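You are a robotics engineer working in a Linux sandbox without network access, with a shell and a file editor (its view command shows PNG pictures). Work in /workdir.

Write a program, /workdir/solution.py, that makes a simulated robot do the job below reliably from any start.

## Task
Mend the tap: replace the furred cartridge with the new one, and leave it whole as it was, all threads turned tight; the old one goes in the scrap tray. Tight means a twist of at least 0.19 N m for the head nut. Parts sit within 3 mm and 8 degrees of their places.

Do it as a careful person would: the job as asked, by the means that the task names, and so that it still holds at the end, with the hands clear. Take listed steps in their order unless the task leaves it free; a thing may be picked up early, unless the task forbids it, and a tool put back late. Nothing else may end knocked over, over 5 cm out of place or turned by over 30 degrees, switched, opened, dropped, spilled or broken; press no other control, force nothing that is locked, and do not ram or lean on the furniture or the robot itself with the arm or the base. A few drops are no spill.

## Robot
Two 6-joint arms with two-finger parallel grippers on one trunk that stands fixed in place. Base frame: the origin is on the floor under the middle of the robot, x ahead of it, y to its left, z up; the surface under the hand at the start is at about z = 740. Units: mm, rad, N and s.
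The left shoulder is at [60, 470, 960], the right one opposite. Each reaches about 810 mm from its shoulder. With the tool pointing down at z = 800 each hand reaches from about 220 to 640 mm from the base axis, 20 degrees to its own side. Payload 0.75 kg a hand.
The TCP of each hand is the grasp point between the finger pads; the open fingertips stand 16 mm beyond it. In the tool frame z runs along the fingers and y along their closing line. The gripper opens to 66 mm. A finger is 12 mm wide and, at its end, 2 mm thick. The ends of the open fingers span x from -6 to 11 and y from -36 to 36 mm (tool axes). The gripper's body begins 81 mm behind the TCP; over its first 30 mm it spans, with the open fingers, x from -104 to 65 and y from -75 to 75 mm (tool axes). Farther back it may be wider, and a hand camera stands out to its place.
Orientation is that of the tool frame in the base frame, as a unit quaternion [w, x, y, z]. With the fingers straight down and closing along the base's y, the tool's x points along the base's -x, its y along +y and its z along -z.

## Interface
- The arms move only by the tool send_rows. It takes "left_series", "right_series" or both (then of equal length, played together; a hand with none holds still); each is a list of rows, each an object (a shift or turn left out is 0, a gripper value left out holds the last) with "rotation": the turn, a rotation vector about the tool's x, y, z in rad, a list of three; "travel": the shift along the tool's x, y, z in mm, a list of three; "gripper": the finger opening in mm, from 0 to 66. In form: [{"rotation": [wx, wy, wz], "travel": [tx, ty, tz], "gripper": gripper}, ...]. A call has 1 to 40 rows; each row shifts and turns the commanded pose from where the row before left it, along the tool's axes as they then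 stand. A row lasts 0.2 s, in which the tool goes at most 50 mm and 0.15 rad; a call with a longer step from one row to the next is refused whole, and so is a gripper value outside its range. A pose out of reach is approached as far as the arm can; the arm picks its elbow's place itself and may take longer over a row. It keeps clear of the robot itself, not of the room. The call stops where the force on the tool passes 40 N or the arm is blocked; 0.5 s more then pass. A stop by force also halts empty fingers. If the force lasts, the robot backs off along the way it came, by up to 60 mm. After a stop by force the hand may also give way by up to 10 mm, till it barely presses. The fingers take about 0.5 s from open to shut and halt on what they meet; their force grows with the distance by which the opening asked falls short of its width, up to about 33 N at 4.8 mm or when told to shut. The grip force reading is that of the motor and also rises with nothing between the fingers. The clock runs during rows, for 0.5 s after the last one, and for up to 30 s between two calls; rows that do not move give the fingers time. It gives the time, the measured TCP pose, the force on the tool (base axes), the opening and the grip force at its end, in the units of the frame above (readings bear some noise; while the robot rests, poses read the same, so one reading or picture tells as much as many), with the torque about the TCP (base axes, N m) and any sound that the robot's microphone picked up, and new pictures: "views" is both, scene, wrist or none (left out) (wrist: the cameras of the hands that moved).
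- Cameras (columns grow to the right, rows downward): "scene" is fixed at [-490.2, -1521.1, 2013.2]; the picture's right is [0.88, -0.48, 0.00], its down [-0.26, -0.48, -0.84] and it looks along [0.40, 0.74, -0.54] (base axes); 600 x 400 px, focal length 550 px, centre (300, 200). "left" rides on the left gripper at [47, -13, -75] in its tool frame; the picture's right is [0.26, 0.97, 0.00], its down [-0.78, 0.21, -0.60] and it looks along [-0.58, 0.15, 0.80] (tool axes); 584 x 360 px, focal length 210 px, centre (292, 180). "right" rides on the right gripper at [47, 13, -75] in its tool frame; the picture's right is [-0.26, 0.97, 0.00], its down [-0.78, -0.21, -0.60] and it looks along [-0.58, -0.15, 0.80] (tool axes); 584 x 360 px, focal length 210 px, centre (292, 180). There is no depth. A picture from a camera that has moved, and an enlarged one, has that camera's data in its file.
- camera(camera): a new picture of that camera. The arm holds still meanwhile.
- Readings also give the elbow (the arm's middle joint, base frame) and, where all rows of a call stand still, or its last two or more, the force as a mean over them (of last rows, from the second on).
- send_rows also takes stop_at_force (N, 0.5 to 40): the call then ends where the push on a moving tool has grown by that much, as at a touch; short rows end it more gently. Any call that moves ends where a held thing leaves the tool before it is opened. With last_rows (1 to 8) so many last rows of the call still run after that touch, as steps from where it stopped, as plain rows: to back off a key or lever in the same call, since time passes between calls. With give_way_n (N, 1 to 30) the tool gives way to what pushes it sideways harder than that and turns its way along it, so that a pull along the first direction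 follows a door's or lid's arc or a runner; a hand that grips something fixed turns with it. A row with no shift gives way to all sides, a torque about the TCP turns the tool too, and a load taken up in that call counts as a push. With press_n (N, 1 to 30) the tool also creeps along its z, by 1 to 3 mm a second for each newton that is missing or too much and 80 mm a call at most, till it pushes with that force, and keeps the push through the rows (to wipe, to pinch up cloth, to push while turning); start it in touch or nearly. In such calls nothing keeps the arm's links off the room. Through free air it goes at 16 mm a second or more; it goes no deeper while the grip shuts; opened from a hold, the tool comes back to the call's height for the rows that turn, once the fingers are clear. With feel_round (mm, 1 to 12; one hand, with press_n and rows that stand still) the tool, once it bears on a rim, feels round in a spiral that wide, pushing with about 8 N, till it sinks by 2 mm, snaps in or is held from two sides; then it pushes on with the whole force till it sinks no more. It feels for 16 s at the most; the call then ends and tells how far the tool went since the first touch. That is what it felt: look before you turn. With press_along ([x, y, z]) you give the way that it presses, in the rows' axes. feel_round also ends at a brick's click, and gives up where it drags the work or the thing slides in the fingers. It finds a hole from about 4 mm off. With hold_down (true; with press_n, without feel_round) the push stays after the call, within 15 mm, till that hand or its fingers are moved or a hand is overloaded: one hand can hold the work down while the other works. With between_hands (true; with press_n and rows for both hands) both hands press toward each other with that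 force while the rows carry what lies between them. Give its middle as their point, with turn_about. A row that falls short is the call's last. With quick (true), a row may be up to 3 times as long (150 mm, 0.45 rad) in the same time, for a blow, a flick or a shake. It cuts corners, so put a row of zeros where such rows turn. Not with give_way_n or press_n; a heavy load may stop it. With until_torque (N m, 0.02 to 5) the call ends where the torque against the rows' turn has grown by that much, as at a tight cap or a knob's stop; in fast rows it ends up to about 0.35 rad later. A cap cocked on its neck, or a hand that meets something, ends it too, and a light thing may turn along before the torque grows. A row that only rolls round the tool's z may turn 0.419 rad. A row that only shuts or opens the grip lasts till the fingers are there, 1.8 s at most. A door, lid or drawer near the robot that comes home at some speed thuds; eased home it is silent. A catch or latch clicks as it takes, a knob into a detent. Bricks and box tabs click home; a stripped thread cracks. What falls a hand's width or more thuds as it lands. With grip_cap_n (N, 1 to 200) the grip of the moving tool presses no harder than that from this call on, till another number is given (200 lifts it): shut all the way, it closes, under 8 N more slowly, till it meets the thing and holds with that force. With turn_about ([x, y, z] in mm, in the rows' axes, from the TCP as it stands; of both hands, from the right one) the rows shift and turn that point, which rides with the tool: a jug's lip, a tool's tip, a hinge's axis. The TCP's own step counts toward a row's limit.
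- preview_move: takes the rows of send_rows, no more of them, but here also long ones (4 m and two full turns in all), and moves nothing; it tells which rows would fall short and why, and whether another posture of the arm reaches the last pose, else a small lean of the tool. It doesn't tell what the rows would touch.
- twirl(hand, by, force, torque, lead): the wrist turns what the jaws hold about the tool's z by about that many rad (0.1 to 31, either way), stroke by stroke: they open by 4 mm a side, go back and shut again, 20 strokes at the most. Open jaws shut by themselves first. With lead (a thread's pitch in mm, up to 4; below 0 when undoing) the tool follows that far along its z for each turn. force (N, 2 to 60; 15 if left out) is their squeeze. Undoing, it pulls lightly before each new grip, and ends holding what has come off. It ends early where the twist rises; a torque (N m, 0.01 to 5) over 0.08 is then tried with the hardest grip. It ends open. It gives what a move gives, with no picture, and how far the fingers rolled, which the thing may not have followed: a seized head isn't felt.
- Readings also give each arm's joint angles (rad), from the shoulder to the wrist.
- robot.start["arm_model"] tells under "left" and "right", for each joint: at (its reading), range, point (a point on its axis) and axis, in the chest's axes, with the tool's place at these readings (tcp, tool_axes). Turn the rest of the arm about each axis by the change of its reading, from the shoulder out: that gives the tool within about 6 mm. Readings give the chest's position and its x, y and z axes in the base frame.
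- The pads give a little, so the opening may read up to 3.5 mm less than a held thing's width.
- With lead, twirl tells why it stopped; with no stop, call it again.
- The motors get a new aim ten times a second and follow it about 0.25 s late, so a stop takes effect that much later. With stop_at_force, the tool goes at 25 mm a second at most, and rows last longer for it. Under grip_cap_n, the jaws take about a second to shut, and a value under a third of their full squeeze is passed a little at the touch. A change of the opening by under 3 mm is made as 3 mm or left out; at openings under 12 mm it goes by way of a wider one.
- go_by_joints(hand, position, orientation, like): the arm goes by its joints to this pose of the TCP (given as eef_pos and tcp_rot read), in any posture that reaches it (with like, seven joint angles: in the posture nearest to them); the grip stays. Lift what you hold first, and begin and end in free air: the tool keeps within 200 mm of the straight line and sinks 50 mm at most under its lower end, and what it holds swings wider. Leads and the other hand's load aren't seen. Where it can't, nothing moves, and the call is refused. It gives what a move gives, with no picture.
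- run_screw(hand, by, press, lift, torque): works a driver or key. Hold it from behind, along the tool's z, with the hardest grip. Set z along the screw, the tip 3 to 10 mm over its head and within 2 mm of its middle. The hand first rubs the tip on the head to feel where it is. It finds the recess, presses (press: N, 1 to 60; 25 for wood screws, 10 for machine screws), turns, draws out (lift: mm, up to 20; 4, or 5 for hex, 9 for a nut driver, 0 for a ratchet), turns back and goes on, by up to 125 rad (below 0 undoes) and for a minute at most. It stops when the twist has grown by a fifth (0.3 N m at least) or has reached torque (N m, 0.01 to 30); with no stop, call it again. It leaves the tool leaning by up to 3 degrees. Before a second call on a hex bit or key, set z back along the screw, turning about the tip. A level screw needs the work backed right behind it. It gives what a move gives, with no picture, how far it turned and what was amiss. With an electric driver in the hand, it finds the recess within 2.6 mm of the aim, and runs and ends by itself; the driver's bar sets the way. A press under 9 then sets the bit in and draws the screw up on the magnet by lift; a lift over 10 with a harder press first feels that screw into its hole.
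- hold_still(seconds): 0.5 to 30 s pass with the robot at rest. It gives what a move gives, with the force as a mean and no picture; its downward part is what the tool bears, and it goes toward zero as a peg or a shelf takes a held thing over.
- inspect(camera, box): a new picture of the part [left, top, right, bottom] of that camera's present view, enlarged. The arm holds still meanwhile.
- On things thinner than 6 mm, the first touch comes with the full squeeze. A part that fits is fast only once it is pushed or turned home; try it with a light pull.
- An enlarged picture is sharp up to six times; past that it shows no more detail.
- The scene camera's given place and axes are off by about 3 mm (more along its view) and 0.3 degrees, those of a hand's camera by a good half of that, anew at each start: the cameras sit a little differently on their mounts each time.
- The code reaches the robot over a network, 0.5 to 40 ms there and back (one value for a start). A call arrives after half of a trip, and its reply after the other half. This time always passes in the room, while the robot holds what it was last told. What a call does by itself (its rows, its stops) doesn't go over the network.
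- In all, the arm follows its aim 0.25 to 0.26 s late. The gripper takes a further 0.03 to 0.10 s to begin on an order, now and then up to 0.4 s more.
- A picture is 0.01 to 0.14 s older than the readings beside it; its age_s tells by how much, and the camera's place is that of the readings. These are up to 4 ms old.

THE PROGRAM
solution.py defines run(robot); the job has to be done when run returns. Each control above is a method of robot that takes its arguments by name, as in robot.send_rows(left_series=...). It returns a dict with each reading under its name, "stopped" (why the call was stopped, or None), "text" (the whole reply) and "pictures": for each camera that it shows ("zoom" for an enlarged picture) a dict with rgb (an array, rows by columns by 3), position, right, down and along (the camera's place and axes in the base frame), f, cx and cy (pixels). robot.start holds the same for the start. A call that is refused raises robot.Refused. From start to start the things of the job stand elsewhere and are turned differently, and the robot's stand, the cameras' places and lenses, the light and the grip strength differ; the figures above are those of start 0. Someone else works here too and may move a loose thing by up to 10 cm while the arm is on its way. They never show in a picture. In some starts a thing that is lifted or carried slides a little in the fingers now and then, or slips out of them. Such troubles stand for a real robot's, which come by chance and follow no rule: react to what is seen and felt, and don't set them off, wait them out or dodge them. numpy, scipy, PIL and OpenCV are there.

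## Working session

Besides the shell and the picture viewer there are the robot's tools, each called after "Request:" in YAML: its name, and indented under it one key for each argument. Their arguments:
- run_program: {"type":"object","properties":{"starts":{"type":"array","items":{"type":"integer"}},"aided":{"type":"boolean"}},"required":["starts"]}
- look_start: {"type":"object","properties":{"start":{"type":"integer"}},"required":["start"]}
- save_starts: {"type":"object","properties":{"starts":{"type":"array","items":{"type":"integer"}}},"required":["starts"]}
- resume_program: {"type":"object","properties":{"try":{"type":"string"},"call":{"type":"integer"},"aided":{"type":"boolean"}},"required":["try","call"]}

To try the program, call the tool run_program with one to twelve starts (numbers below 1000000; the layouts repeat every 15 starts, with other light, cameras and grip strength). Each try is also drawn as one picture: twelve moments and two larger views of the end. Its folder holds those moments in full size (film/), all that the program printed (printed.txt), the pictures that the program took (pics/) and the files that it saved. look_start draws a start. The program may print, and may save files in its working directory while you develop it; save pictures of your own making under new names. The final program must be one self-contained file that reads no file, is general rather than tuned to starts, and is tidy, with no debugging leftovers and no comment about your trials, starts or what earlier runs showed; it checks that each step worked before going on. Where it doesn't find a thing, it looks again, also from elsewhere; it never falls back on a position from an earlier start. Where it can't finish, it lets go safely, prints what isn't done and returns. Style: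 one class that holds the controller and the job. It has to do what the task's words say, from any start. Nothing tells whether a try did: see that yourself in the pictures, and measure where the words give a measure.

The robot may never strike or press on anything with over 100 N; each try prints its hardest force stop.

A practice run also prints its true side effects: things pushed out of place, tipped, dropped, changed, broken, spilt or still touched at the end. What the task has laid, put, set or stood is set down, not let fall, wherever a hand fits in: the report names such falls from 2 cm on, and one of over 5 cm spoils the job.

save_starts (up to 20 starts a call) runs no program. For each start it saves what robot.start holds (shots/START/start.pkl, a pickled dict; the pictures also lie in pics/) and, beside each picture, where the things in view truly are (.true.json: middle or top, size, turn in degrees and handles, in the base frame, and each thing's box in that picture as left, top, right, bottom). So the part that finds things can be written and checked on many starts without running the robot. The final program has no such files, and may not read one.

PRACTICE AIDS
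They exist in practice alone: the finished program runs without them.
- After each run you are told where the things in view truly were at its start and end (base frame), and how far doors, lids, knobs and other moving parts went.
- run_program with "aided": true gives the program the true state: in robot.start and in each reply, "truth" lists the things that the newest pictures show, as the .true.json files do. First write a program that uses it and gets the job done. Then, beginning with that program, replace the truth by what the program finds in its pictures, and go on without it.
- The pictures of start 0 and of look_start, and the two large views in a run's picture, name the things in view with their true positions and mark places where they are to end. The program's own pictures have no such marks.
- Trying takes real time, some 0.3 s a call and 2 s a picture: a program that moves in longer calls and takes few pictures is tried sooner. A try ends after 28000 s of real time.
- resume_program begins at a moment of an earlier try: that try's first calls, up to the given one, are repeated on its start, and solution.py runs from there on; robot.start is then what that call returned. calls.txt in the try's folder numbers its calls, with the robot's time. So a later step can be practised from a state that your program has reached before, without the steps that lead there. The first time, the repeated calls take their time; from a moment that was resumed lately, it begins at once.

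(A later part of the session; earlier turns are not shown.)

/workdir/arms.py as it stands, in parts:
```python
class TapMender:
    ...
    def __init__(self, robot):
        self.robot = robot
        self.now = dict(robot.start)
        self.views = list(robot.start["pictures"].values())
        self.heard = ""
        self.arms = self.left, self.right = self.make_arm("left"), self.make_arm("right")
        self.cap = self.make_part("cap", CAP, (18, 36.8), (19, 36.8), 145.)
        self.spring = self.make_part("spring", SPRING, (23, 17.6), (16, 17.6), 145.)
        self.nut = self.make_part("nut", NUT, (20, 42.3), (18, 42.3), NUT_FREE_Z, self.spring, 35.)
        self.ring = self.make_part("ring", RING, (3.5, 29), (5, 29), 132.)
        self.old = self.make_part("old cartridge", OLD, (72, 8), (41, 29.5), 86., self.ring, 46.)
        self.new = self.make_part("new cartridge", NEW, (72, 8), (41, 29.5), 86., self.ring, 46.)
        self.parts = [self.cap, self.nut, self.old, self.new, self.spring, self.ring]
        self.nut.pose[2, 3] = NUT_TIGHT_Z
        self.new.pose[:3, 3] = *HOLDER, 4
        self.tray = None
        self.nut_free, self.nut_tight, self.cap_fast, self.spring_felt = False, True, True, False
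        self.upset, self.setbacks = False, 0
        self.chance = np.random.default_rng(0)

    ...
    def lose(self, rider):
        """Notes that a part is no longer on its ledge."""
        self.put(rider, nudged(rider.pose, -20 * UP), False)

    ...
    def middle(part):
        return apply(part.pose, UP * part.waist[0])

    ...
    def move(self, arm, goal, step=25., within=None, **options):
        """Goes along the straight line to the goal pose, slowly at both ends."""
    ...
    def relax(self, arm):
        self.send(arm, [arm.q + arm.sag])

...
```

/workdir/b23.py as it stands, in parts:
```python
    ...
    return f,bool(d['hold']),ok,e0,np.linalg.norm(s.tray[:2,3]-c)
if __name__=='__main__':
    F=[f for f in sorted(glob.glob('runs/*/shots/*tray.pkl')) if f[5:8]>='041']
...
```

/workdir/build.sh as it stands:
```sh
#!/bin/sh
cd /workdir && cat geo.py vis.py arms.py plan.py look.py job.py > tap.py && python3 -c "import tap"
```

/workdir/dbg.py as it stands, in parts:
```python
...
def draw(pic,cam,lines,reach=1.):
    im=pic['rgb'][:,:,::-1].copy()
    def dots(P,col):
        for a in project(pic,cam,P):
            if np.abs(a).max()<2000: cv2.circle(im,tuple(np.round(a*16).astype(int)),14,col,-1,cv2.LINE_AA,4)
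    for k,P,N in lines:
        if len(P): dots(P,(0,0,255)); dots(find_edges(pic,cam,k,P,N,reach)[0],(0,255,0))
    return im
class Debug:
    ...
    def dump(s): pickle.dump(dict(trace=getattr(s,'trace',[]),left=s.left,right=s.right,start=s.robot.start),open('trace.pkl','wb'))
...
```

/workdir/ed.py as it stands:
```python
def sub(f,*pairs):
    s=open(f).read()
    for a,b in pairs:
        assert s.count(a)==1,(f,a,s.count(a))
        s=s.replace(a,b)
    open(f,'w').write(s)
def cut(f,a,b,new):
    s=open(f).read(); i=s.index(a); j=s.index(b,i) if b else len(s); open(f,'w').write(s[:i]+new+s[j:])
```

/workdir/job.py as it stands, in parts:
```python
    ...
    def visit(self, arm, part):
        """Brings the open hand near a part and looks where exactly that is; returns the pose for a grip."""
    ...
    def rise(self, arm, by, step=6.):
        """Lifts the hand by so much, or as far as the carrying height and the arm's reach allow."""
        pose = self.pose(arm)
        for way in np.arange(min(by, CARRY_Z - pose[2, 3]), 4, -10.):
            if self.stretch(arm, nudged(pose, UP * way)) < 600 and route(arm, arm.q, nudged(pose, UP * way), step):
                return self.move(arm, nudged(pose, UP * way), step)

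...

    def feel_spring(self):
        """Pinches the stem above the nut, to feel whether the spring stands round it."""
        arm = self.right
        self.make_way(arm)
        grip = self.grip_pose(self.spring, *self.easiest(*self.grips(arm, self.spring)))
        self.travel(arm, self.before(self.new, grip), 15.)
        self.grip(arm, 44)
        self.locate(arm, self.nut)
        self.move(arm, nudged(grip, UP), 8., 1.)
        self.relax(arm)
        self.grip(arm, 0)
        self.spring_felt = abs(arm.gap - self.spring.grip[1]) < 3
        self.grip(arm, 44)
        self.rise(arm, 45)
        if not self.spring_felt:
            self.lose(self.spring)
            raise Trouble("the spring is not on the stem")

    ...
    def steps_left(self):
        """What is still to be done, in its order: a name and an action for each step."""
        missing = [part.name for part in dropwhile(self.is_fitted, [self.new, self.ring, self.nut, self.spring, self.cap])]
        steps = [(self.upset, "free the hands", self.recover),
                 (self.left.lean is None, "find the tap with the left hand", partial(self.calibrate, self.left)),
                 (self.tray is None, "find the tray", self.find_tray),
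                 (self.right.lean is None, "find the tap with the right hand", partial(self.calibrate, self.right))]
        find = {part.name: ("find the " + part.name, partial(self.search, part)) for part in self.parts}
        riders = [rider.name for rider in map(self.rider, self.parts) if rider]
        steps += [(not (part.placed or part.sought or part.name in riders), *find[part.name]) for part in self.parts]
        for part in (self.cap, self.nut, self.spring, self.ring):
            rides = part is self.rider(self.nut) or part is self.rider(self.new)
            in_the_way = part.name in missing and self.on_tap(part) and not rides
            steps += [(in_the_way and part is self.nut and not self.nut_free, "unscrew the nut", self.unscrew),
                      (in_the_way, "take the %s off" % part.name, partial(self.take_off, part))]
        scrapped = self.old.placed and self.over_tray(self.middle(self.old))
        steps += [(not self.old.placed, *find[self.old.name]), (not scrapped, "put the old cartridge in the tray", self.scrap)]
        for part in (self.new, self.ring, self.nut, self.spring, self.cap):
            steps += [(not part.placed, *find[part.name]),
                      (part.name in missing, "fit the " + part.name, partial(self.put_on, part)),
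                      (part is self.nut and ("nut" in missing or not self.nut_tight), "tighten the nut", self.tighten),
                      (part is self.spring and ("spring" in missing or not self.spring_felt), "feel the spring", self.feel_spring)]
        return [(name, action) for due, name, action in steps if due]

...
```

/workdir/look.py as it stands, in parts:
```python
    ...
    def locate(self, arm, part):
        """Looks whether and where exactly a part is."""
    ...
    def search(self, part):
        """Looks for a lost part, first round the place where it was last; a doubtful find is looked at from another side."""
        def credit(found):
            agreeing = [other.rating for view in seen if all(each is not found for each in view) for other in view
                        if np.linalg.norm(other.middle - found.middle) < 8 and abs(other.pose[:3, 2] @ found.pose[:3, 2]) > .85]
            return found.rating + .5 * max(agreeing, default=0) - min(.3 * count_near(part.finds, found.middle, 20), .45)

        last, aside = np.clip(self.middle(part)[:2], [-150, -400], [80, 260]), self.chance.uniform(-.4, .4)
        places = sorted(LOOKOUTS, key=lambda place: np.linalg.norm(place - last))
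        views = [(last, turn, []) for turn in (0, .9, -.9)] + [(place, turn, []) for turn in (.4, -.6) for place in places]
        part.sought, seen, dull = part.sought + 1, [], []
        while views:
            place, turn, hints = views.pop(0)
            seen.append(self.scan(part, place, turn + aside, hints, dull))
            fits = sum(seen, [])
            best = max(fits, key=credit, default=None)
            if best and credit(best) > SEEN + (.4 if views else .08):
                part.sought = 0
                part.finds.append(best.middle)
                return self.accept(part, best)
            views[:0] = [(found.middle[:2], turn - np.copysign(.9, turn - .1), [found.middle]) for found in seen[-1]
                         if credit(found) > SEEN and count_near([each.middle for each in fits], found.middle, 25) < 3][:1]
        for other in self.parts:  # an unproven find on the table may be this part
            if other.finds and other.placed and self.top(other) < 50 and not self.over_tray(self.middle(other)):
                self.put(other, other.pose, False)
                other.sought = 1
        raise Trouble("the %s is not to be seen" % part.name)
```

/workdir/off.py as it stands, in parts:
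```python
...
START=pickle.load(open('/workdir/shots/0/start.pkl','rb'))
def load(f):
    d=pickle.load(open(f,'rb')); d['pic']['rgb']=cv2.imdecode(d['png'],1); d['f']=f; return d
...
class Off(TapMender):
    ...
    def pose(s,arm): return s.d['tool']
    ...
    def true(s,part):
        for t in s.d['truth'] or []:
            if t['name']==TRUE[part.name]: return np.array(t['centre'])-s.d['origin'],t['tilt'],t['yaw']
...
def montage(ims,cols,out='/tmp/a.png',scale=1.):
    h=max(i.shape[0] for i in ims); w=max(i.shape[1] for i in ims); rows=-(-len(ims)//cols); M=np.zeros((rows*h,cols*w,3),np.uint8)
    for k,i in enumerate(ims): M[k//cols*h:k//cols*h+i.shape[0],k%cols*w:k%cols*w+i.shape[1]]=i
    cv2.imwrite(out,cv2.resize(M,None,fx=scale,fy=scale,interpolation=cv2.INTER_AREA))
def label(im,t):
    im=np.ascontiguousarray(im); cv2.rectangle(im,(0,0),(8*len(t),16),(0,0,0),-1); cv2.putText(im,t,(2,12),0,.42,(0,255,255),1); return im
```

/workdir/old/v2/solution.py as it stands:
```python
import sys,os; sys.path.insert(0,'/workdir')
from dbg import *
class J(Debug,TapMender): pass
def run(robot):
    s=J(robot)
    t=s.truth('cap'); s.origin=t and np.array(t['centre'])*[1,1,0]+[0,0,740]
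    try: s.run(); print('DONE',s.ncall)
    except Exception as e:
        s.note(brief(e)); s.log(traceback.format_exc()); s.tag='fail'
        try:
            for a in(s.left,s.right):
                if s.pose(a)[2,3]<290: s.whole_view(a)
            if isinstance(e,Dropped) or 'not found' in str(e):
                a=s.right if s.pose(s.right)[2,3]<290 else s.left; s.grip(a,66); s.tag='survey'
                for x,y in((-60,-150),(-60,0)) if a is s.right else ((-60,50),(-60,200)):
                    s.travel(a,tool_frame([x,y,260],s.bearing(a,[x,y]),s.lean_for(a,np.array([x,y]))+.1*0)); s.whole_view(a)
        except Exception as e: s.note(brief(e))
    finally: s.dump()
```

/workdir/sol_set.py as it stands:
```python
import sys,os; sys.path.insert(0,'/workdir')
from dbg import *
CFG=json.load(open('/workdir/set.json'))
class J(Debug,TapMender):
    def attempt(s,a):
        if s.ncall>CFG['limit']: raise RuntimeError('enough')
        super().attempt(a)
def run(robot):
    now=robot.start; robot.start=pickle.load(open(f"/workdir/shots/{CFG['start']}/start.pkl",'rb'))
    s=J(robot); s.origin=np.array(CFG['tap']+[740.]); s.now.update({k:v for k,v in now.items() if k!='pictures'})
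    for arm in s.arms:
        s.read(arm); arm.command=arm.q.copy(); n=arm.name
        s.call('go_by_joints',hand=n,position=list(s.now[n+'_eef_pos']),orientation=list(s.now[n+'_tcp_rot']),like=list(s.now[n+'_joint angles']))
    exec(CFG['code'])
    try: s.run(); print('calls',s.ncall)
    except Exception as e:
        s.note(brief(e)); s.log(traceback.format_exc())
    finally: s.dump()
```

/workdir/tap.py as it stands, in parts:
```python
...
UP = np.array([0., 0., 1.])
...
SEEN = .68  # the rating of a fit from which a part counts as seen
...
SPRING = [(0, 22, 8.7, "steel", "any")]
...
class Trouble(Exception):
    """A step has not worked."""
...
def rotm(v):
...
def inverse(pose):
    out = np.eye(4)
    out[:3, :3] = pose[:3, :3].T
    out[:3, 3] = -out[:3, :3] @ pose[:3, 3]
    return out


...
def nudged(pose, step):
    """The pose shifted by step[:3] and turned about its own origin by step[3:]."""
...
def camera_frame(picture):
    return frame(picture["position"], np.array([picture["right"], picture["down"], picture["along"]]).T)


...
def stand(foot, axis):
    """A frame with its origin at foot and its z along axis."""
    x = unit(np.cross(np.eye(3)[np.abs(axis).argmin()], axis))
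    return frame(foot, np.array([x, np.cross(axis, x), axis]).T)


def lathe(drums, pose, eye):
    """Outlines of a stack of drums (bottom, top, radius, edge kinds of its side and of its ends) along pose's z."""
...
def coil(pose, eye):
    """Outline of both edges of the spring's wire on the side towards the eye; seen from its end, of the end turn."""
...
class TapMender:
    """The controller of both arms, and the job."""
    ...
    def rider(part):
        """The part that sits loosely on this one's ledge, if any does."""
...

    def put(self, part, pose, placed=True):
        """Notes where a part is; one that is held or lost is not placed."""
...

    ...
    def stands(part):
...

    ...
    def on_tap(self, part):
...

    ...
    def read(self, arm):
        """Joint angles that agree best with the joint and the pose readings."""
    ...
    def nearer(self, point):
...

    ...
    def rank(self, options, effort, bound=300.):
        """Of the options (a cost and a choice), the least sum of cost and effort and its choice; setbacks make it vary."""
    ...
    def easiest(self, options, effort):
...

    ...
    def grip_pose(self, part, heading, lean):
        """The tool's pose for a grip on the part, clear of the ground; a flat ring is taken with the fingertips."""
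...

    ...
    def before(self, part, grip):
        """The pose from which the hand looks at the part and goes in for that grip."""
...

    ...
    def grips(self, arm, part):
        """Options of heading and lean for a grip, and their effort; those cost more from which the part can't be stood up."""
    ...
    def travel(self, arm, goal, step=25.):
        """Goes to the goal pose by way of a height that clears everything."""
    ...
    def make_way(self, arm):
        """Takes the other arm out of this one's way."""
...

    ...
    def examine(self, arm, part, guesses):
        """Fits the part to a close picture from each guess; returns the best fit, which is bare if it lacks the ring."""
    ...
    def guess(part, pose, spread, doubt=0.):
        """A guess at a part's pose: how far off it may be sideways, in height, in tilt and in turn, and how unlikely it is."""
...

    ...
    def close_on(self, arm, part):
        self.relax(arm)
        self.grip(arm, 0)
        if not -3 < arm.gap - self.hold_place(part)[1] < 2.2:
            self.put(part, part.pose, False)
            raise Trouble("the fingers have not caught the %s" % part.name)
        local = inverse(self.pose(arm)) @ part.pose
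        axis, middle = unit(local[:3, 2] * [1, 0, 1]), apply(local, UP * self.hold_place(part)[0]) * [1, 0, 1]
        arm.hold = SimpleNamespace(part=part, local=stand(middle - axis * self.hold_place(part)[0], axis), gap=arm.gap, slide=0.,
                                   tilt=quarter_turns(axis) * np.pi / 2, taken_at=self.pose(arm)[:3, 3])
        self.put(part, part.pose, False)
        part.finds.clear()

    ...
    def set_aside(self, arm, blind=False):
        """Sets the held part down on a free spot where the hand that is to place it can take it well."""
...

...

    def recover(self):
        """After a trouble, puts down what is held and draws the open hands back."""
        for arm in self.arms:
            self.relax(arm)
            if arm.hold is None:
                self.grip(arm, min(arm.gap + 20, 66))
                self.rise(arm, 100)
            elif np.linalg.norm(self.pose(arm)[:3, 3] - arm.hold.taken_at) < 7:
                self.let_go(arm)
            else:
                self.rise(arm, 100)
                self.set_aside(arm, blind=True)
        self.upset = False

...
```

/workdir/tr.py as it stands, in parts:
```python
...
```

```bash
cd /workdir && cat > b24.py <<'EOF'
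from off import *
import json
from multiprocessing import Pool
def fake(n):
    j=json.load(open(f'runs/057_start411/pics/{n}_zoom.json')); pic={k:(np.array(v) if isinstance(v,list) else v) for k,v in j.items()}
    pic['rgb']=cv2.imread(f'runs/057_start411/pics/{n}_zoom.png')[:,:,::-1].copy()
    cam=nudged(camera_frame(pic),-np.array([446,-40,740.]))
    t=TapMender(SimpleNamespace(start=START)); tool=cam@inverse(t.right.mount)
    d=dict(pic=pic,cam=cam,tool=tool,gap=62.,arm='right',truth=None,origin=None,tray=None,hold=None,f=str(n),parts={q.name:(q.pose,True,None) for q in t.parts})
    s=Off(d); px=np.array({380:(293,200),398:(296,176),390:(293,200),446:(288,198),449:(282,165),362:(290,170)}[n],float)
    ray=cam[:3,:3]@np.r_[(px-[pic['cx'],pic['cy']])/pic['f'],1]; p=cam[:3,3]+ray*(35-cam[2,3])/ray[2]
    s.put(s.nut,stand(np.r_[p[:2],0],UP))
    best=None
    for k in range(3):
        f=s.examine(s.arm,s.nut,[s.guess(s.nut,s.nut.pose,(6,5,.06,.01))]); s.put(s.nut,f.pose)
    # move the camera so that the nut stands upright at z=0
    M=stand(np.r_[s.nut.pose[:2,3],0],UP)@inverse(stand(s.nut.pose[:3,3],s.nut.pose[:3,2]))
    d['cam']=M@cam; d['tool']=M@tool; s.put(s.nut,stand(np.r_[s.nut.pose[:2,3],0],UP)); d['parts']={q.name:(q.pose,True,None) for q in s.parts}
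    d['png']=cv2.imencode('.png',pic['rgb'])[1]; d['pic']={k:v for k,v in pic.items() if k not in('rgb','smooth')}
    pickle.dump(d,open(f'lean/{n}.pkl','wb')); print(n,f.rating,f.pose[:3,3],f.pose[:3,2]*10)
import os; os.makedirs('lean',exist_ok=True)
for n in (362,380,390,398,446,449): fake(n)
EOF
python3 b24.py
cat > b25.py <<'EOF'
from off import *
from multiprocessing import Pool
def job(f,pic=False):
    d=load(f); s=Off(d)
    if d['hold'] or s.rider(s.nut) is not s.spring or not s.stands(s.nut) or s.on_tap(s.nut): return None
    g=s.examine(s.arm,s.nut,[s.guess(s.nut,s.nut.pose,(6,1,.02,.01))])
    if g.rating<SEEN: return None
    s.put(s.nut,g.pose); foot=s.spring.pose[:3,3]
    up=s.examine(s.arm,s.spring,[s.guess(s.spring,s.spring.pose,(1.5,1.5,.05,.01))])
    G=[s.guess(s.spring,stand(foot+5*UP,rotm(UP*t)@[np.sin(.6),0,np.cos(.6)]),(2,2,.15,.15)) for t in np.arange(8)*np.pi/4]
    le=s.examine(s.arm,s.spring,G)
    ims=[label(draw(d['pic'],d['cam'],lathe(SPRING,x.pose,d['cam'][:3,3])+[coil(x.pose,d['cam'][:3,3])]),f'{f[-30:]} {x.rating:.2f} {np.degrees(np.arccos(x.pose[2,2])):.0f}') for x in (up,le)] if pic else None
    return f,up.rating,np.degrees(np.arccos(up.pose[2,2])),le.rating,np.degrees(np.arccos(le.pose[2,2])),le.pose[:3,3]-foot,s.true(s.spring) if d['origin'] is not None else None,ims
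if __name__=='__main__':
    R=[job(f,True) for f in sorted(glob.glob('lean/*.pkl'))]
    for r in R: print(r and r[:7])
    montage([i[40:300,150:440] for r in R if r for i in r[7]],4,'m1.png',1.3)
EOF
python3 b25.py
```

```text
362 1.1388516619922668 [ -70.9 -218.1   -5.2] [ 0.4  0.3 10. ]
380 1.068587384905134 [ -80.7 -227.    -3.2] [ 0.5  0.2 10. ]
390 1.058563949812704 [ -82.3 -228.1   -2.8] [ 0.5  0.3 10. ]
398 1.086266807720705 [ -72.2 -218.2   -5.1] [ 0.3  0.3 10. ]
446 1.0246728738149007 [ -59.1 -213.6   -5.8] [ 0.4  0.3 10. ]
449 1.1390522933587794 [ -58.5 -215.4   -5.6] [ 0.5  0.4 10. ]
('lean/362.pkl', np.float64(0.975286144680447), np.float64(1.9349355139361466), np.float64(0.692806214212347), np.float64(51.54649645963902), array([ 8.2, -3.3, 10.1]), None)
('lean/380.pkl', np.float64(0.5913679758707682), np.float64(2.52917687028713), np.float64(0.9042616428909721), np.float64(45.835217577268715), array([ 0.7, -3.8,  7.7]), None)
('lean/390.pkl', np.float64(0.8976782904730902), np.float64(2.7685927802297554), np.float64(0.8396072480989539), np.float64(36.6170666310004), array([-0.7,  2.8,  5.1]), None)
('lean/398.pkl', np.float64(0.0), np.float64(0.5283305900765859), np.float64(0.8643377979020566), np.float64(38.42611248292088), array([-2. , -2.7,  5.6]), None)
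('lean/446.pkl', np.float64(0.0), np.float64(2.631638933484742), np.float64(0.7619484333076465), np.float64(15.618028913090503), array([-3.9, -2.2,  0.1]), None)
('lean/449.pkl', np.float64(0.6225875006781685), np.float64(2.582592449250774), np.float64(0.7701082158203862), np.float64(34.315795143706055), array([-2.9, -0.6,  4.1]), None)
```

View /workdir/m1.png

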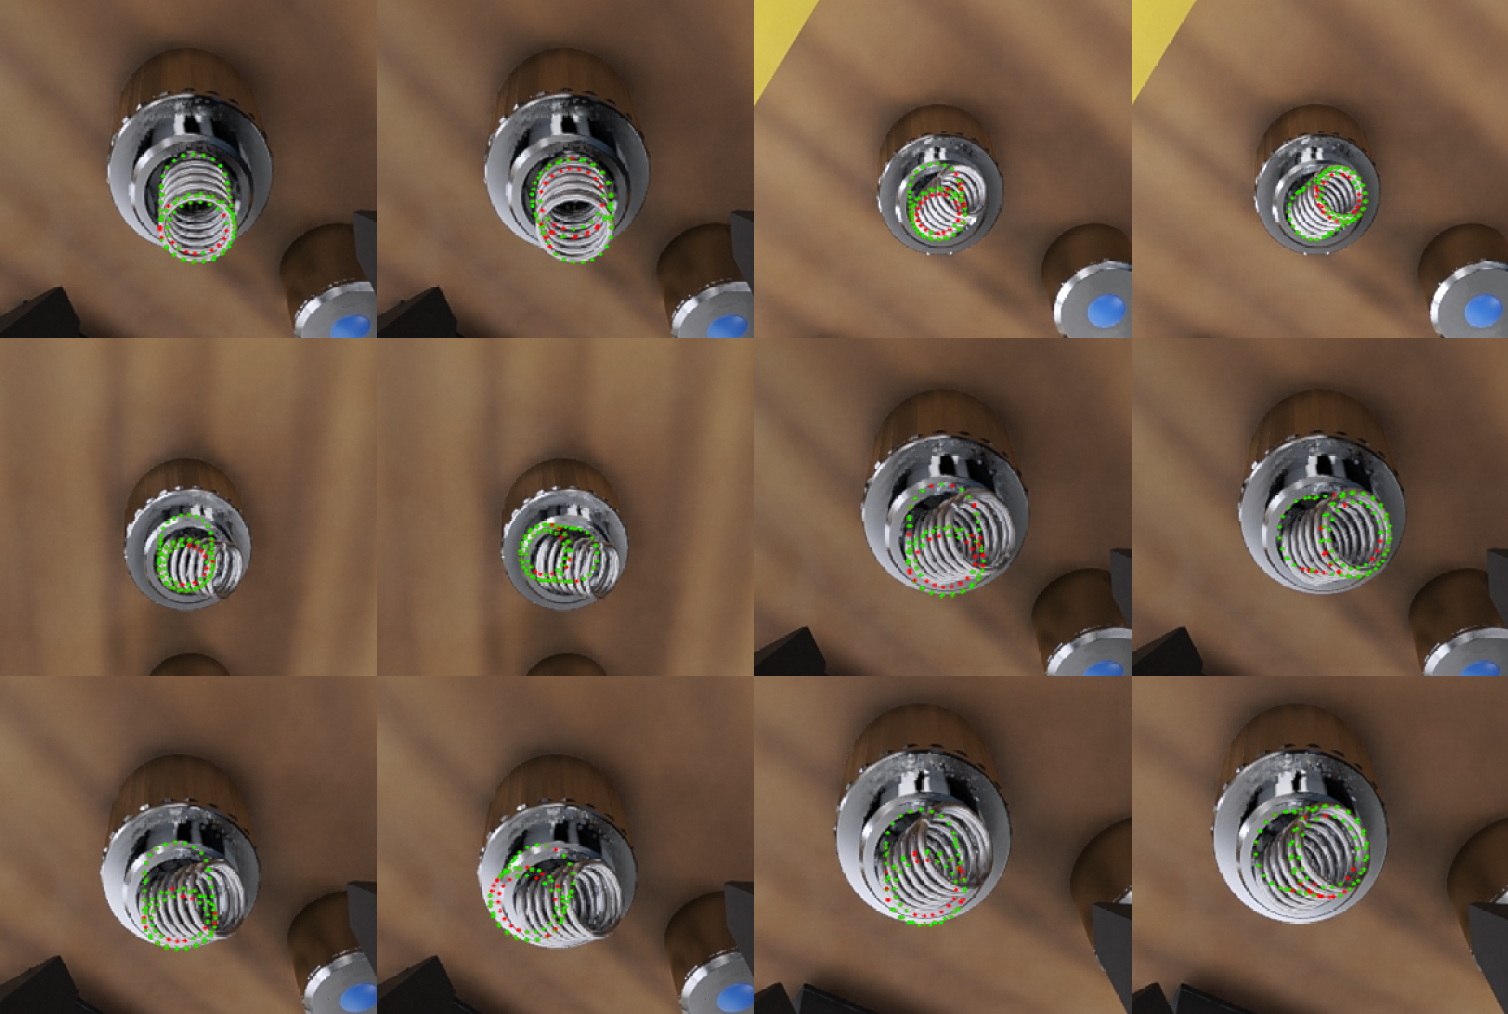

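```bash
cd /workdir && cat > e_new.py <<'EOF'
from ed import sub
sub('job.py',
('''    def feel_spring(self):
        """Pinches the stem above the nut, to feel whether the spring stands round it."""
        arm = self.right
        self.make_way(arm)
        grip = self.grip_pose(self.spring, *self.easiest(*self.grips(arm, self.spring)))
        self.travel(arm, self.before(self.new, grip), 15.)
        self.grip(arm, 44)
        self.locate(arm, self.nut)
        self.move(arm, nudged(grip, UP), 8., 1.)
        self.relax(arm)
        self.grip(arm, 0)
        self.spring_felt = abs(arm.gap - self.spring.grip[1]) < 3
        self.grip(arm, 44)
        self.rise(arm, 45)
        if not self.spring_felt:
''','''    def pinch_spring(self, arm, choice, tallest):
        """Shuts the fingers just above the nut's collar, and draws them back; returns the width of what they met."""
        self.make_way(arm)
        self.travel(arm, self.before(tallest, self.grip_pose(self.spring, *choice)), 15.)
        self.grip(arm, 50)
        self.locate(arm, self.nut)
        self.move(arm, self.grip_pose(self.spring, *choice), 8., 1.)
        self.relax(arm)
        self.grip(arm, 0)
        width = arm.gap
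        self.grip(arm, 50)
        self.rise(arm, 45)
        return width

    def straighten_spring(self):
        """In a nut that has fallen the spring may lean, and the stem would throw it out; so it is pinched crosswise."""
        arm, self.spring_shaken = self.nearer(self.middle(self.nut)), False
        self.visit(arm, self.nut)
        options, effort = self.grips(arm, self.spring)
        for _ in range(2):
            choice = self.rank(options, effort, 60.)[1]
            if choice is None or not self.rider(self.nut):
                return
            if self.pinch_spring(arm, choice, self.nut) < 5:
                self.lose(self.spring)
                raise Trouble("the spring has left the nut")
            options = [(cost, other) for cost, other in options if abs(np.cos(other[0] - choice[0])) < .3]

    def feel_spring(self):
        """Pinches the stem above the nut, to feel whether the spring stands round it."""
        width = self.pinch_spring(self.right, self.easiest(*self.grips(self.right, self.spring)), self.new)
        self.spring_felt = abs(width - self.spring.grip[1]) < 3
        if not self.spring_felt:
'''),
('''        for part in (self.new, self.ring, self.nut, self.spring, self.cap):
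            steps += [(not part.placed, *find[part.name]),
''','''        shaken = self.spring_shaken and self.rider(self.nut) and not self.on_tap(self.nut)
        for part in (self.new, self.ring, self.nut, self.spring, self.cap):
            steps += [(not part.placed, *find[part.name]),
                      (part is self.nut and shaken, "straighten the spring", self.straighten_spring),
'''))
sub('look.py',
('''        part.sought, seen, dull = part.sought + 1, [], []
''','''        part.sought, seen, dull = part.sought + 1, [], []
        self.spring_shaken |= part is self.nut
'''))
sub('arms.py',
('''        self.nut_free, self.nut_tight, self.cap_fast, self.spring_felt = False, True, True, False
''','''        self.nut_free, self.nut_tight, self.cap_fast = False, True, True
        self.spring_shaken, self.spring_felt = False, False
'''))
EOF
python3 e_new.py && ./build.sh && cat mkstage.py; sed -n '315,360p' runs/057_start411/calls.txt | tr '\n' ';'; ls shots | tr '\n' ' '
```

```text
import sys,json,pickle,numpy as np
TAP={0:(396,-90),8:(396,-90),1:(446,-40),6:(446,-40),13:(446,-40),2:(396,10),3:(396,10),4:(396,-40),5:(396,-40),11:(396,-40),7:(446,-90),10:(446,-90),12:(446,-90),14:(446,-90),9:(396,60)}
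plans=eval(sys.argv[1])
json.dump({k:dict(eef=list(map(float,pickle.load(open(f'/workdir/shots/{k%15}/start.pkl','rb'))['right_eef_pos'])),tap=TAP[k%15],plan=p) for k,p in plans.items()},open('/workdir/stage.json','w'))
315 420.2 s send_rows;316 420.2 s inspect;317 421.5 s inspect;318 423.3 s send_rows;319 426.7 s send_rows;320 429.6 s send_rows;321 430.6 s send_rows;322 430.6 s inspect;323 433.5 s send_rows;324 434.2 s send_rows;325 434.9 s send_rows;326 435.7 s send_rows;327 437.1 s send_rows;328 440.7 s send_rows;329 441.5 s send_rows;330 442.2 s send_rows;331 443.0 s send_rows;332 443.9 s send_rows;333 448.7 s send_rows;334 449.7 s send_rows;335 451.2 s send_rows;336 452.4 s send_rows;337 452.4 s inspect;338 453.4 s camera;339 453.5 s inspect;340 460.3 s inspect;341 467.0 s inspect;342 473.4 s inspect;343 483.2 s send_rows;344 483.9 s send_rows;345 483.9 s inspect;346 485.1 s camera;347 485.2 s inspect;348 491.3 s inspect;349 498.1 s inspect;350 504.3 s inspect;351 514.9 s send_rows;352 517.9 s send_rows;353 518.7 s send_rows;354 518.7 s inspect;355 521.4 s send_rows;356 522.2 s send_rows;357 523.6 s send_rows;358 527.6 s send_rows;359 527.6 s inspect;360 530.8 s send_rows;0 1 10 11 12 13 14 2 3 305 4 5 5000 5001 5002 5003 5004 5005 5006 5007 5008 5009 5010 5011 5012 5013 5014 5015 5016 5017 5018 5019 6 7 8 9 
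```

Request:
save_starts:
  starts: [411]

```text
shots/411: start.pkl, pics/000_scene.true.json, pics/000_right.true.json, pics/000_left.true.json
```

```bash
cd /workdir && python3 - <<'EOF'
import json
code='''
s.ring.placed=False; s.old.pose=stand(np.r_[37,207,4.],UP); s.new.pose=stand(UP*86,UP); s.ring.placed=True; s.cap.pose=stand(np.r_[-72,-135,0.],UP); s.cap_fast=False
s.put(s.nut,stand(np.r_[-72,-210,0.],UP),False); s.nut_tight=False
'''
code=code.replace("s.put(s.nut,stand(np.r_[-72,-210,0.],UP),False)","s.spring.pose=stand(UP*145,UP); s.put(s.nut,stand(np.r_[-72,-210,0.],UP),False)")
json.dump(dict(start=411,tap=[446,-40],limit=420,code=code),open('set.json','w'))
EOF
cp sol_set.py solution.py
```

```text
(no output)
```

Request:
resume_program:
  try: "057_start411"
  call: 336
  aided: true

```text
start 411: the program ran to its end; ended at 1118 s after 462 calls; force stops 0; side effects: none; picture: runs/059_start411/film.png
truly, at the start (base frame, mm): new cartridge middle [496.0, -175.0, 789.0], turned -90.0 degrees; head nut middle [446.0, -40.0, 871.0], turned -90.0 degrees; push cap middle [446.0, -40.0, 904.0], turned -90.0 degrees; scrap top [481.0, 167.0, 744.0], turned -98.0 degrees; scrap tray middle [481.0, 167.0, 755.0], turned -98.0 degrees; blue tube middle [320.0, -460.0, 743.0]
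truly, at the end (base frame, mm): head nut middle [446.0, -40.0, 871.0], turned -112.0 degrees; push cap middle [446.0, -40.0, 904.0], turned -94.0 degrees; furred cartridge middle [483.0, 167.0, 789.0], turned -101.0 degrees; scrap top [482.0, 166.0, 744.0], turned -98.0 degrees; leaflet middle [705.0, -52.0, 873.0], turned -89.0 degrees; scrap tray middle [482.0, 166.0, 755.0], turned -98.0 degrees; blue connector middle [448.0, -424.0, 748.0], turned -90.0 degrees
#51 FOUND nut [ -70. -214.   22.] [ 0. -0. 10.] (array([ -70., -213.,   21.]), 0)
#91 held_nut r=0.89 step=[ -2.4  -0.2 -10.3] [-0.  0.  0.] at [ -65. -213.  101.] ax [-0.  0. 10.]
#213 spring is not on the stem | feel_spring
#238 FOUND spr [-134.  -71.    8.] [9. 4. 0.] (array([-133.,  -70.,    9.]), 90)
#334 at_spr r=0.00 step=[0. 0. 0.] [0. 0. 0.] at [ -66. -214.   16.] ax [ 0.  0. 10.]
#334 spring is not where it was | put_on>fetch>set_aside>set_down>visit
#356 FOUND spr [ -21. -141.   14.] [-1. -3.  9.] None
#360 at_spr r=1.24 step=[ 0.3 -2.1  1.5] [-17.   3.  -0.] at [ -21. -145.   20.] ax [-0. -0. 10.]
#462 RuntimeError: enough in run
```

```bash
cd /workdir && R=runs/059_start411; grep -n "====\|!!" $R/log.txt | cut -c1-150; grep -a "^#\(5[1-9]\|[6-9][0-9]\) " $R/log.txt | cut -c1-210 | head -50; ls $R/dbg | sed -n 1,200p | tr '\n' ' '
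```

```text
1:#2 ==== calibrate left t=454
9:#17 ==== find_tray  t=484
11:#20 ==== calibrate right t=488
19:#35 ==== search nut t=520
38:#51 !! FOUND nut [ -70. -214.   22.] [ 0. -0. 10.] (array([ -70., -213.,   21.]), 0)
39:#51 ==== straighten_spring  t=550
46:#79 ==== put_on nut t=612
50:#91 !! held_nut r=0.89 step=[ -2.4  -0.2 -10.3] [-0.  0.  0.] at [ -65. -213.  101.] ax [-0.  0. 10.]
62:#128 ==== tighten  t=667
75:#202 ==== feel_spring  t=792
80:#213 ==== recover  t=805
81:#218 ==== search spring t=809
101:#238 !! FOUND spr [-134.  -71.    8.] [9. 4. 0.] (array([-133.,  -70.,    9.]), 90)
102:#238 ==== put_on spring t=836
125:#334 !! at_spr r=0.00 step=[0. 0. 0.] [0. 0. 0.] at [ -66. -214.   16.] ax [ 0.  0. 10.]
128:#334 ==== recover  t=961
129:#339 ==== search spring t=969
148:#356 !! FOUND spr [ -21. -141.   14.] [-1. -3.  9.] None
149:#356 ==== put_on spring t=991
150:#360 !! at_spr r=1.24 step=[ 0.3 -2.1  1.5] [-17.   3.  -0.] at [ -21. -145.   20.] ax [-0. -0. 10.]
160:#399 ==== feel_spring  t=1051
164:#408 ==== put_on cap t=1062
180:#462 !! RuntimeError: enough in run
#51 find_nut r=0.00 step=[4.8 4.9 0. ] [ 0. -0.  0.] at [ -24. -290.   18.] ax [-0. -0. 10.]
#51       w=0.03 sh=0.00 su=0.9 guess [ -28.7 -294.5   17.5] gap=66.0  true [ -70. -213.   21.] tilt 0
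#51 !! FOUND nut [ -70. -214.   22.] [ 0. -0. 10.] (array([ -70., -213.,   21.]), 0)
#51 ==== straighten_spring  t=550
#55 at_nut r=1.07 step=[0.5 1.2 1. ] [-0. -0. -0.] at [ -70. -213.   19.] ax [ 0. -0. 10.]
#55       w=0.48 sh=0.59 su=1.1 guess [ -70.3 -214.1   18.3] gap=66.0  true [ -70. -213.   21.] tilt 0
#58 at_nut r=1.16 step=[ 0.5 -0.3 -0.1] [-1.  1.  0.] at [ -69. -213.   19.] ax [ 0.  0. 10.]
#58       w=0.55 sh=0.61 su=1.2 guess [ -69.8 -212.9   19.3] gap=49.9  true [ -70. -213.   21.] tilt 0
#71 at_nut r=1.01 step=[1.3 0.  0. ] [ 1. -0. -0.] at [ -68. -213.   19.] ax [ 0. -0. 10.]
#71       w=0.48 sh=0.52 su=1.0 guess [ -69.3 -213.3   19.3] gap=50.2  true [ -69. -213.   21.] tilt 0
#79 ==== put_on nut t=612
#84 at_nut r=1.20 step=[-0.9  0.4  0.5] [0. 1. 0.] at [ -69. -213.   20.] ax [ 0. -0. 10.]
#84       w=0.56 sh=0.64 su=0.8 guess [ -67.9 -213.3   19.3] gap=64.5  true [ -69. -213.   21.] tilt 0
#89 t=629 close nut r p=[ -66.6 -211.4   28.5] Fz=-0.2 Tz=-0.01 gap=41.3 q=[0.55, 0.45, 2.07, 0.2, 0.5, -0.77]
#91 !! held_nut r=0.89 step=[ -2.4  -0.2 -10.3] [-0.  0.  0.] at [ -65. -213.  101.] ax [-0.  0. 10.]
#91       w=0.57 sh=0.40 su=2.4 guess [ -64.7 -212.6  104.9] gap=41.3  true [ -65. -213.  104.] tilt 1
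#95 sight r at [  1.   1. 206.] ok=True good=107 whole=0.78 shift=[-0.1  0.3 -0.1] rot=[ 0.1 -0.  -0.1]
#96 held_nut r=0.86 step=[1.  0.1 1.9] [ 0. -3. -0.] at [ -1.  -0. 194.] ax [-0. -0. 10.]
#96       w=0.55 sh=0.31 su=1.0 guess [ -0.4   0.4 199.4] gap=41.3  true [ -1.   0. 197.] tilt 2
0005_sight.jpg 0007_sight.jpg 0009_sight.jpg 0011_sight.jpg 0013_sight.jpg 0015_sight.jpg 0017_sight.jpg 0020_tray.jpg 0023_sight.jpg 0025_sight.jpg 0027_sight.jpg 0029_sight.jpg 0031_sight.jpg 0033_sight.jpg 0035_sight.jpg 0038_sight.jpg 0039_pic.jpg 0040_find_nut.jpg 0041_find_nut.jpg 0042_find_nut.jpg 0043_find_nut.jpg 0046_sight.jpg 0047_pic.jpg 0048_find_nut.jpg 0049_find_nut.jpg 0050_find_nut.jpg 0051_find_nut.jpg 0055_at_nut.jpg 0058_at_nut.jpg 0071_at_nut.jpg 0084_at_nut.jpg 0091_held_nut.jpg 0095_sight.jpg 0096_held_nut.jpg 0127_sight.jpg 0128_at_nut.jpg 0131_sight.jpg 0132_at_nut.jpg 0201_sight.jpg 0202_at_nut.jpg 0205_sight.jpg 0206_at_nut.jpg 0221_sight.jpg 0222_find_spr.jpg 0223_pic.jpg 0224_find_spr.jpg 0227_sight.jpg 0228_find_spr.jpg 0229_pic.jpg 0230_find_spr.jpg 0231_find_spr.jpg 0232_find_spr.jpg 0235_sight.jpg 0236_pic.jpg 0237_find_spr.jpg 0238_find_spr.jpg 0242_at_spr.jpg 0267_held_spr.jpg 0271_held_spr.jpg 0289_at_spr.jpg 0292_at_spr.jpg 0314_held_spr.jpg 0318_held_spr.jpg 0334_at_spr.jpg 0343_sight.jpg 0344_pic.jpg 0345_find_spr.jpg 0346_find_spr.jpg 0347_find_spr.jpg 0348_find_spr.jpg 0351_sight.jpg 0352_pic.jpg 0353_find_spr.jpg 0354_find_spr.jpg 0355_find_spr.jpg 0356_find_spr.jpg 0360_at_spr.jpg 0370_held_spr.jpg 0374_sight.jpg 0375_held_spr.jpg 0402_sight.jpg 0403_at_nut.jpg 0413_at_cap.jpg 0433_held_cap.jpg 0437_sight.jpg 0438_held_cap.jpg 0461_sight.jpg 0462_at_cap.jpg 
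```

```bash
cd /workdir && cat > raw.py <<'EOF'
import sys,glob
from off import *
run=sys.argv[1]; ims=[]
for n in sys.argv[4:]:
    f=glob.glob(f'runs/{run}/shots/{int(n):04d}_*')[0]; ims.append(label(load(f)['pic']['rgb'][:,:,::-1],f.split('/')[-1]))
montage(ims,int(sys.argv[2]),'m1.png',float(sys.argv[3]))
EOF
python3 raw.py 059_start411 3 .85 55 58 71 84 91 96 128 292 318 334 356 360; python3 tr.py 059_start411 56 80 | cut -c1-200
```

```text
56 r 8 [ -65 -211   96] [0.59 0.21] q [ 0.6   0.27  2.06 -0.02  0.65 -0.03] dc 0.02 Fz -2.2 g 66.0 
57 r 1 [ -64 -210   96] [0.59 0.21] q [ 0.6   0.27  2.06 -0.02  0.65 -0.03] dc 0.02 Fz -2.1 g 49.9 
59 r 5 [ -69 -213   64] [0.59 0.2 ] q [ 0.59  0.34  2.09 -0.01  0.56 -0.04] dc 0.00 Fz 3.8 g 49.9 
60 r 1 [ -64 -210   67] [0.59 0.21] q [ 0.59  0.34  2.07 -0.01  0.57 -0.04] dc 0.01 Fz 0.3 g 49.9 
61 r 1 [ -70 -213   63] [0.59 0.19] q [ 0.59  0.34  2.09 -0.01  0.57 -0.04] dc 0.01 Fz -0.6 g 49.9 
62 r 1 [ -67 -212   65] [0.59 0.2 ] q [ 0.59  0.34  2.08 -0.01  0.57 -0.04] dc 0.02 Fz -0.9 g 49.9 
63 r 1 [ -68 -212   65] [0.59 0.19] q [ 0.59  0.34  2.08 -0.01  0.57 -0.05] dc 0.02 Fz -1.0 g 49.9 
64 r 1 [ -66 -212   66] [0.59 0.2 ] q [ 0.59  0.34  2.08 -0.02  0.57 -0.03] dc 0.01 Fz 0.6 g 17.2 
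65 r 1 [ -67 -213   66] [0.59 0.19] q [ 0.59  0.34  2.08 -0.02  0.58 -0.03] dc 0.01 Fz -1.5 g 50.2 
66 r 10 [ -66 -212  112] [0.59 0.2 ] q [ 0.59  0.23  2.04 -0.02  0.72 -0.03] dc 0.03 Fz -4.6 g 50.2 
67 r 8 [ -67 -213  230] [0.58 0.2 ] q [ 0.59  0.03  1.86 -0.02  1.09 -0.03] dc 0.03 Fz -5.0 g 50.2 
68 r 21 [ -68 -212  229] [2.09 0.19] q [ 0.5   0.16  1.7   0.18  1.34 -1.69] dc 0.02 Fz -2.5 g 50.2 
69 r 12 [ -70 -213   91] [2.09 0.2 ] q [ 0.5   0.37  1.91  0.24  0.94 -1.79] dc 0.01 Fz 4.0 g 50.2 
70 r 1 [ -70 -213   91] [2.09 0.2 ] q [ 0.5   0.37  1.91  0.24  0.94 -1.79] dc 0.01 Fz 2.9 g 50.2 
72 r 4 [ -69 -213   64] [2.09 0.2 ] q [ 0.5   0.43  1.93  0.25  0.86 -1.82] dc 0.01 Fz 2.7 g 50.2 
73 r 1 [ -69 -212   65] [2.09 0.2 ] q [ 0.5   0.42  1.93  0.26  0.86 -1.83] dc 0.03 Fz -3.7 g 50.2 
74 r 1 [ -64 -209   69] [2.09 0.2 ] q [ 0.5   0.42  1.91  0.26  0.86 -1.83] dc 0.03 Fz -2.3 g 50.2 
75 r 1 [ -69 -212   66] [2.09 0.2 ] q [ 0.5   0.42  1.93  0.26  0.86 -1.83] dc 0.02 Fz -1.9 g 50.2 
76 r 1 [ -69 -212   66] [2.09 0.2 ] q [ 0.5   0.42  1.93  0.26  0.86 -1.83] dc 0.02 Fz -1.8 g 50.2 
77 r 1 [ -70 -212   66] [2.09 0.2 ] q [ 0.5   0.42  1.93  0.26  0.86 -1.83] dc 0.02 Fz 0.2 g 27.3 
78 r 1 [ -70 -213   66] [2.09 0.2 ] q [ 0.5   0.42  1.93  0.26  0.86 -1.83] dc 0.02 Fz -0.5 g 50.4 
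79 r 10 [ -70 -213  112] [2.09 0.2 ] q [ 0.5   0.32  1.9   0.23  0.99 -1.79] dc 0.03 Fz -4.3 g 50.4 
80 r 8 [ -71 -214  232] [2.09 0.2 ] q [ 0.5   0.14  1.72  0.19  1.35 -1.69] dc 0.02 Fz -3.5 g 50.4 
```

View /workdir/m1.png

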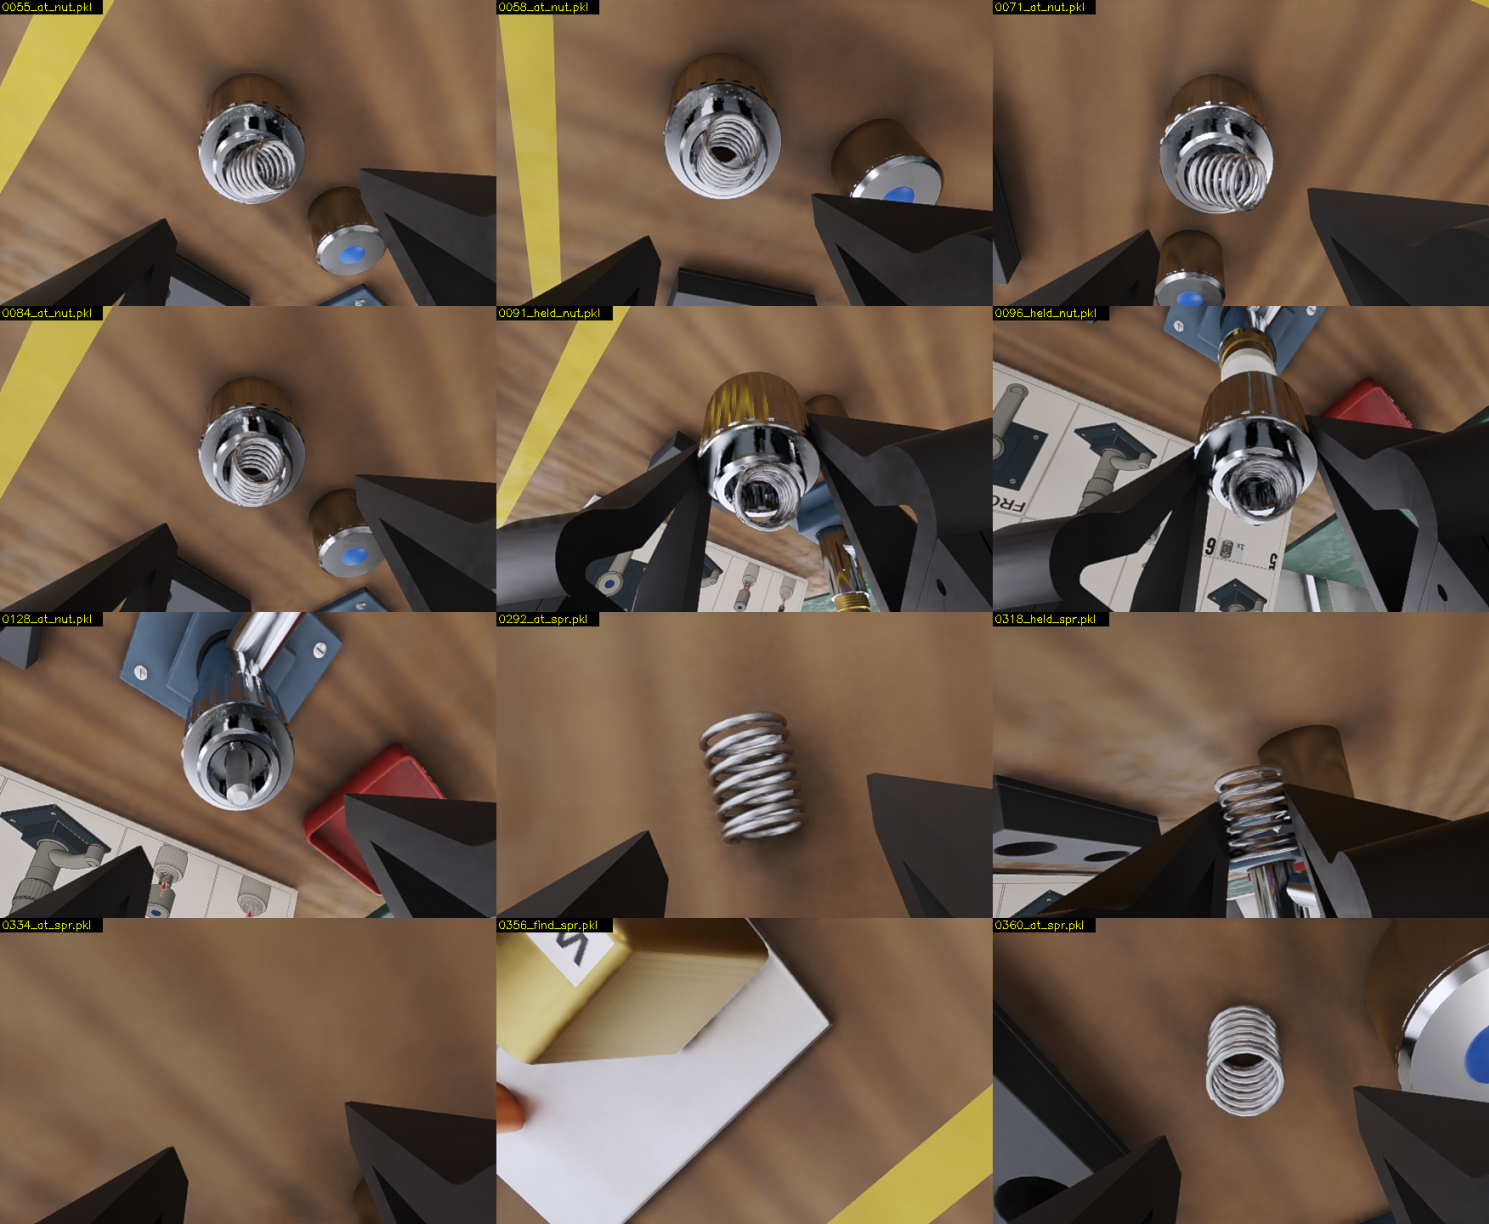

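```bash
cd /workdir && cat > e_new.py <<'EOF'
import re
from ed import sub
s=open('job.py').read()
a=s.index('    def pinch_spring('); b=s.index('    def recover(')
s=s[:a]+'''    def pinch_spring(self, arm, choice, tallest):
        """Shuts the fingers just above the nut's collar; returns by how much what they meet is wider than the spring."""
        self.make_way(arm)
        self.travel(arm, self.before(tallest, self.grip_pose(self.spring, *choice)), 15.)
        self.grip(arm, 50)
        self.locate(arm, self.nut)
        self.move(arm, self.grip_pose(self.spring, *choice), 8., 1.)
        self.relax(arm)
        self.grip(arm, 0)
        return arm.gap - self.spring.grip[1]

    def leave_spring(self, arm, felt):
        self.grip(arm, 50)
        self.rise(arm, 45)
        if not felt:
            self.lose(self.spring)
            raise Trouble("the spring is not on the nut")

    def check_spring(self):
        """Pinches the spring from two sides and takes it out if it leans in the nut, since the stem would throw it out."""
        arm, self.spring_shaken = self.nearer(self.middle(self.nut)), False
        self.visit(arm, self.nut)
        options, effort = self.grips(arm, self.spring)
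        for _ in range(2):
            choice = self.rank(options, effort, 60.)[1]
            if choice is None or not self.rider(self.nut):
                return
            excess = self.pinch_spring(arm, choice, self.nut)
            if excess > 3:
                self.note_hold(arm, self.spring)
                self.rise(arm, 80)
                return self.set_aside(arm, blind=True)
            self.leave_spring(arm, excess > -12)
            options = [(cost, other) for cost, other in options if abs(np.cos(other[0] - choice[0])) < .3]

    def feel_spring(self):
        """Pinches the stem above the nut, to feel whether the spring stands round it."""
        self.spring_felt = abs(self.pinch_spring(self.right, self.easiest(*self.grips(self.right, self.spring)), self.new)) < 3
        self.leave_spring(self.right, self.spring_felt)

'''+s[b:]
open('job.py','w').write(s)
sub('job.py',
('"straighten the spring", self.straighten_spring','"check the spring", self.check_spring'),
('''            raise Trouble("the fingers have not caught the %s" % part.name)
        local = inverse''','''            raise Trouble("the fingers have not caught the %s" % part.name)
        self.note_hold(arm, part)

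    def note_hold(self, arm, part):
        local = inverse'''))
EOF
python3 e_new.py && ./build.sh && grep -n "def close_on" -A22 tap.py && python3 - <<'EOF'
import json
c=json.load(open('/workdir/set.json')); c['limit']=460; json.dump(c,open('/workdir/set.json','w'))
EOF
```

```text
1333:    def close_on(self, arm, part):
1334-        self.relax(arm)
1335-        self.grip(arm, 0)
1336-        if not -3 < arm.gap - self.hold_place(part)[1] < 2.2:
1337-            self.put(part, part.pose, False)
1338-            raise Trouble("the fingers have not caught the %s" % part.name)
1339-        self.note_hold(arm, part)
1340-
1341-    def note_hold(self, arm, part):
1342-        local = inverse(self.pose(arm)) @ part.pose
1343-        axis, middle = unit(local[:3, 2] * [1, 0, 1]), apply(local, UP * self.hold_place(part)[0]) * [1, 0, 1]
1344-        arm.hold = SimpleNamespace(part=part, local=stand(middle - axis * self.hold_place(part)[0], axis), gap=arm.gap, slide=0.,
1345-                                   tilt=quarter_turns(axis) * np.pi / 2, taken_at=self.pose(arm)[:3, 3])
1346-        self.put(part, part.pose, False)
1347-        part.finds.clear()
1348-
1349-    def rise(self, arm, by, step=6.):
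1350-        """Lifts the hand by so much, or as far as the carrying height and the arm's reach allow."""
1351-        pose = self.pose(arm)
1352-        for way in np.arange(min(by, CARRY_Z - pose[2, 3]), 4, -10.):
1353-            if self.stretch(arm, nudged(pose, UP * way)) < 600 and route(arm, arm.q, nudged(pose, UP * way), step):
1354-                return self.move(arm, nudged(pose, UP * way), step)
1355-
```

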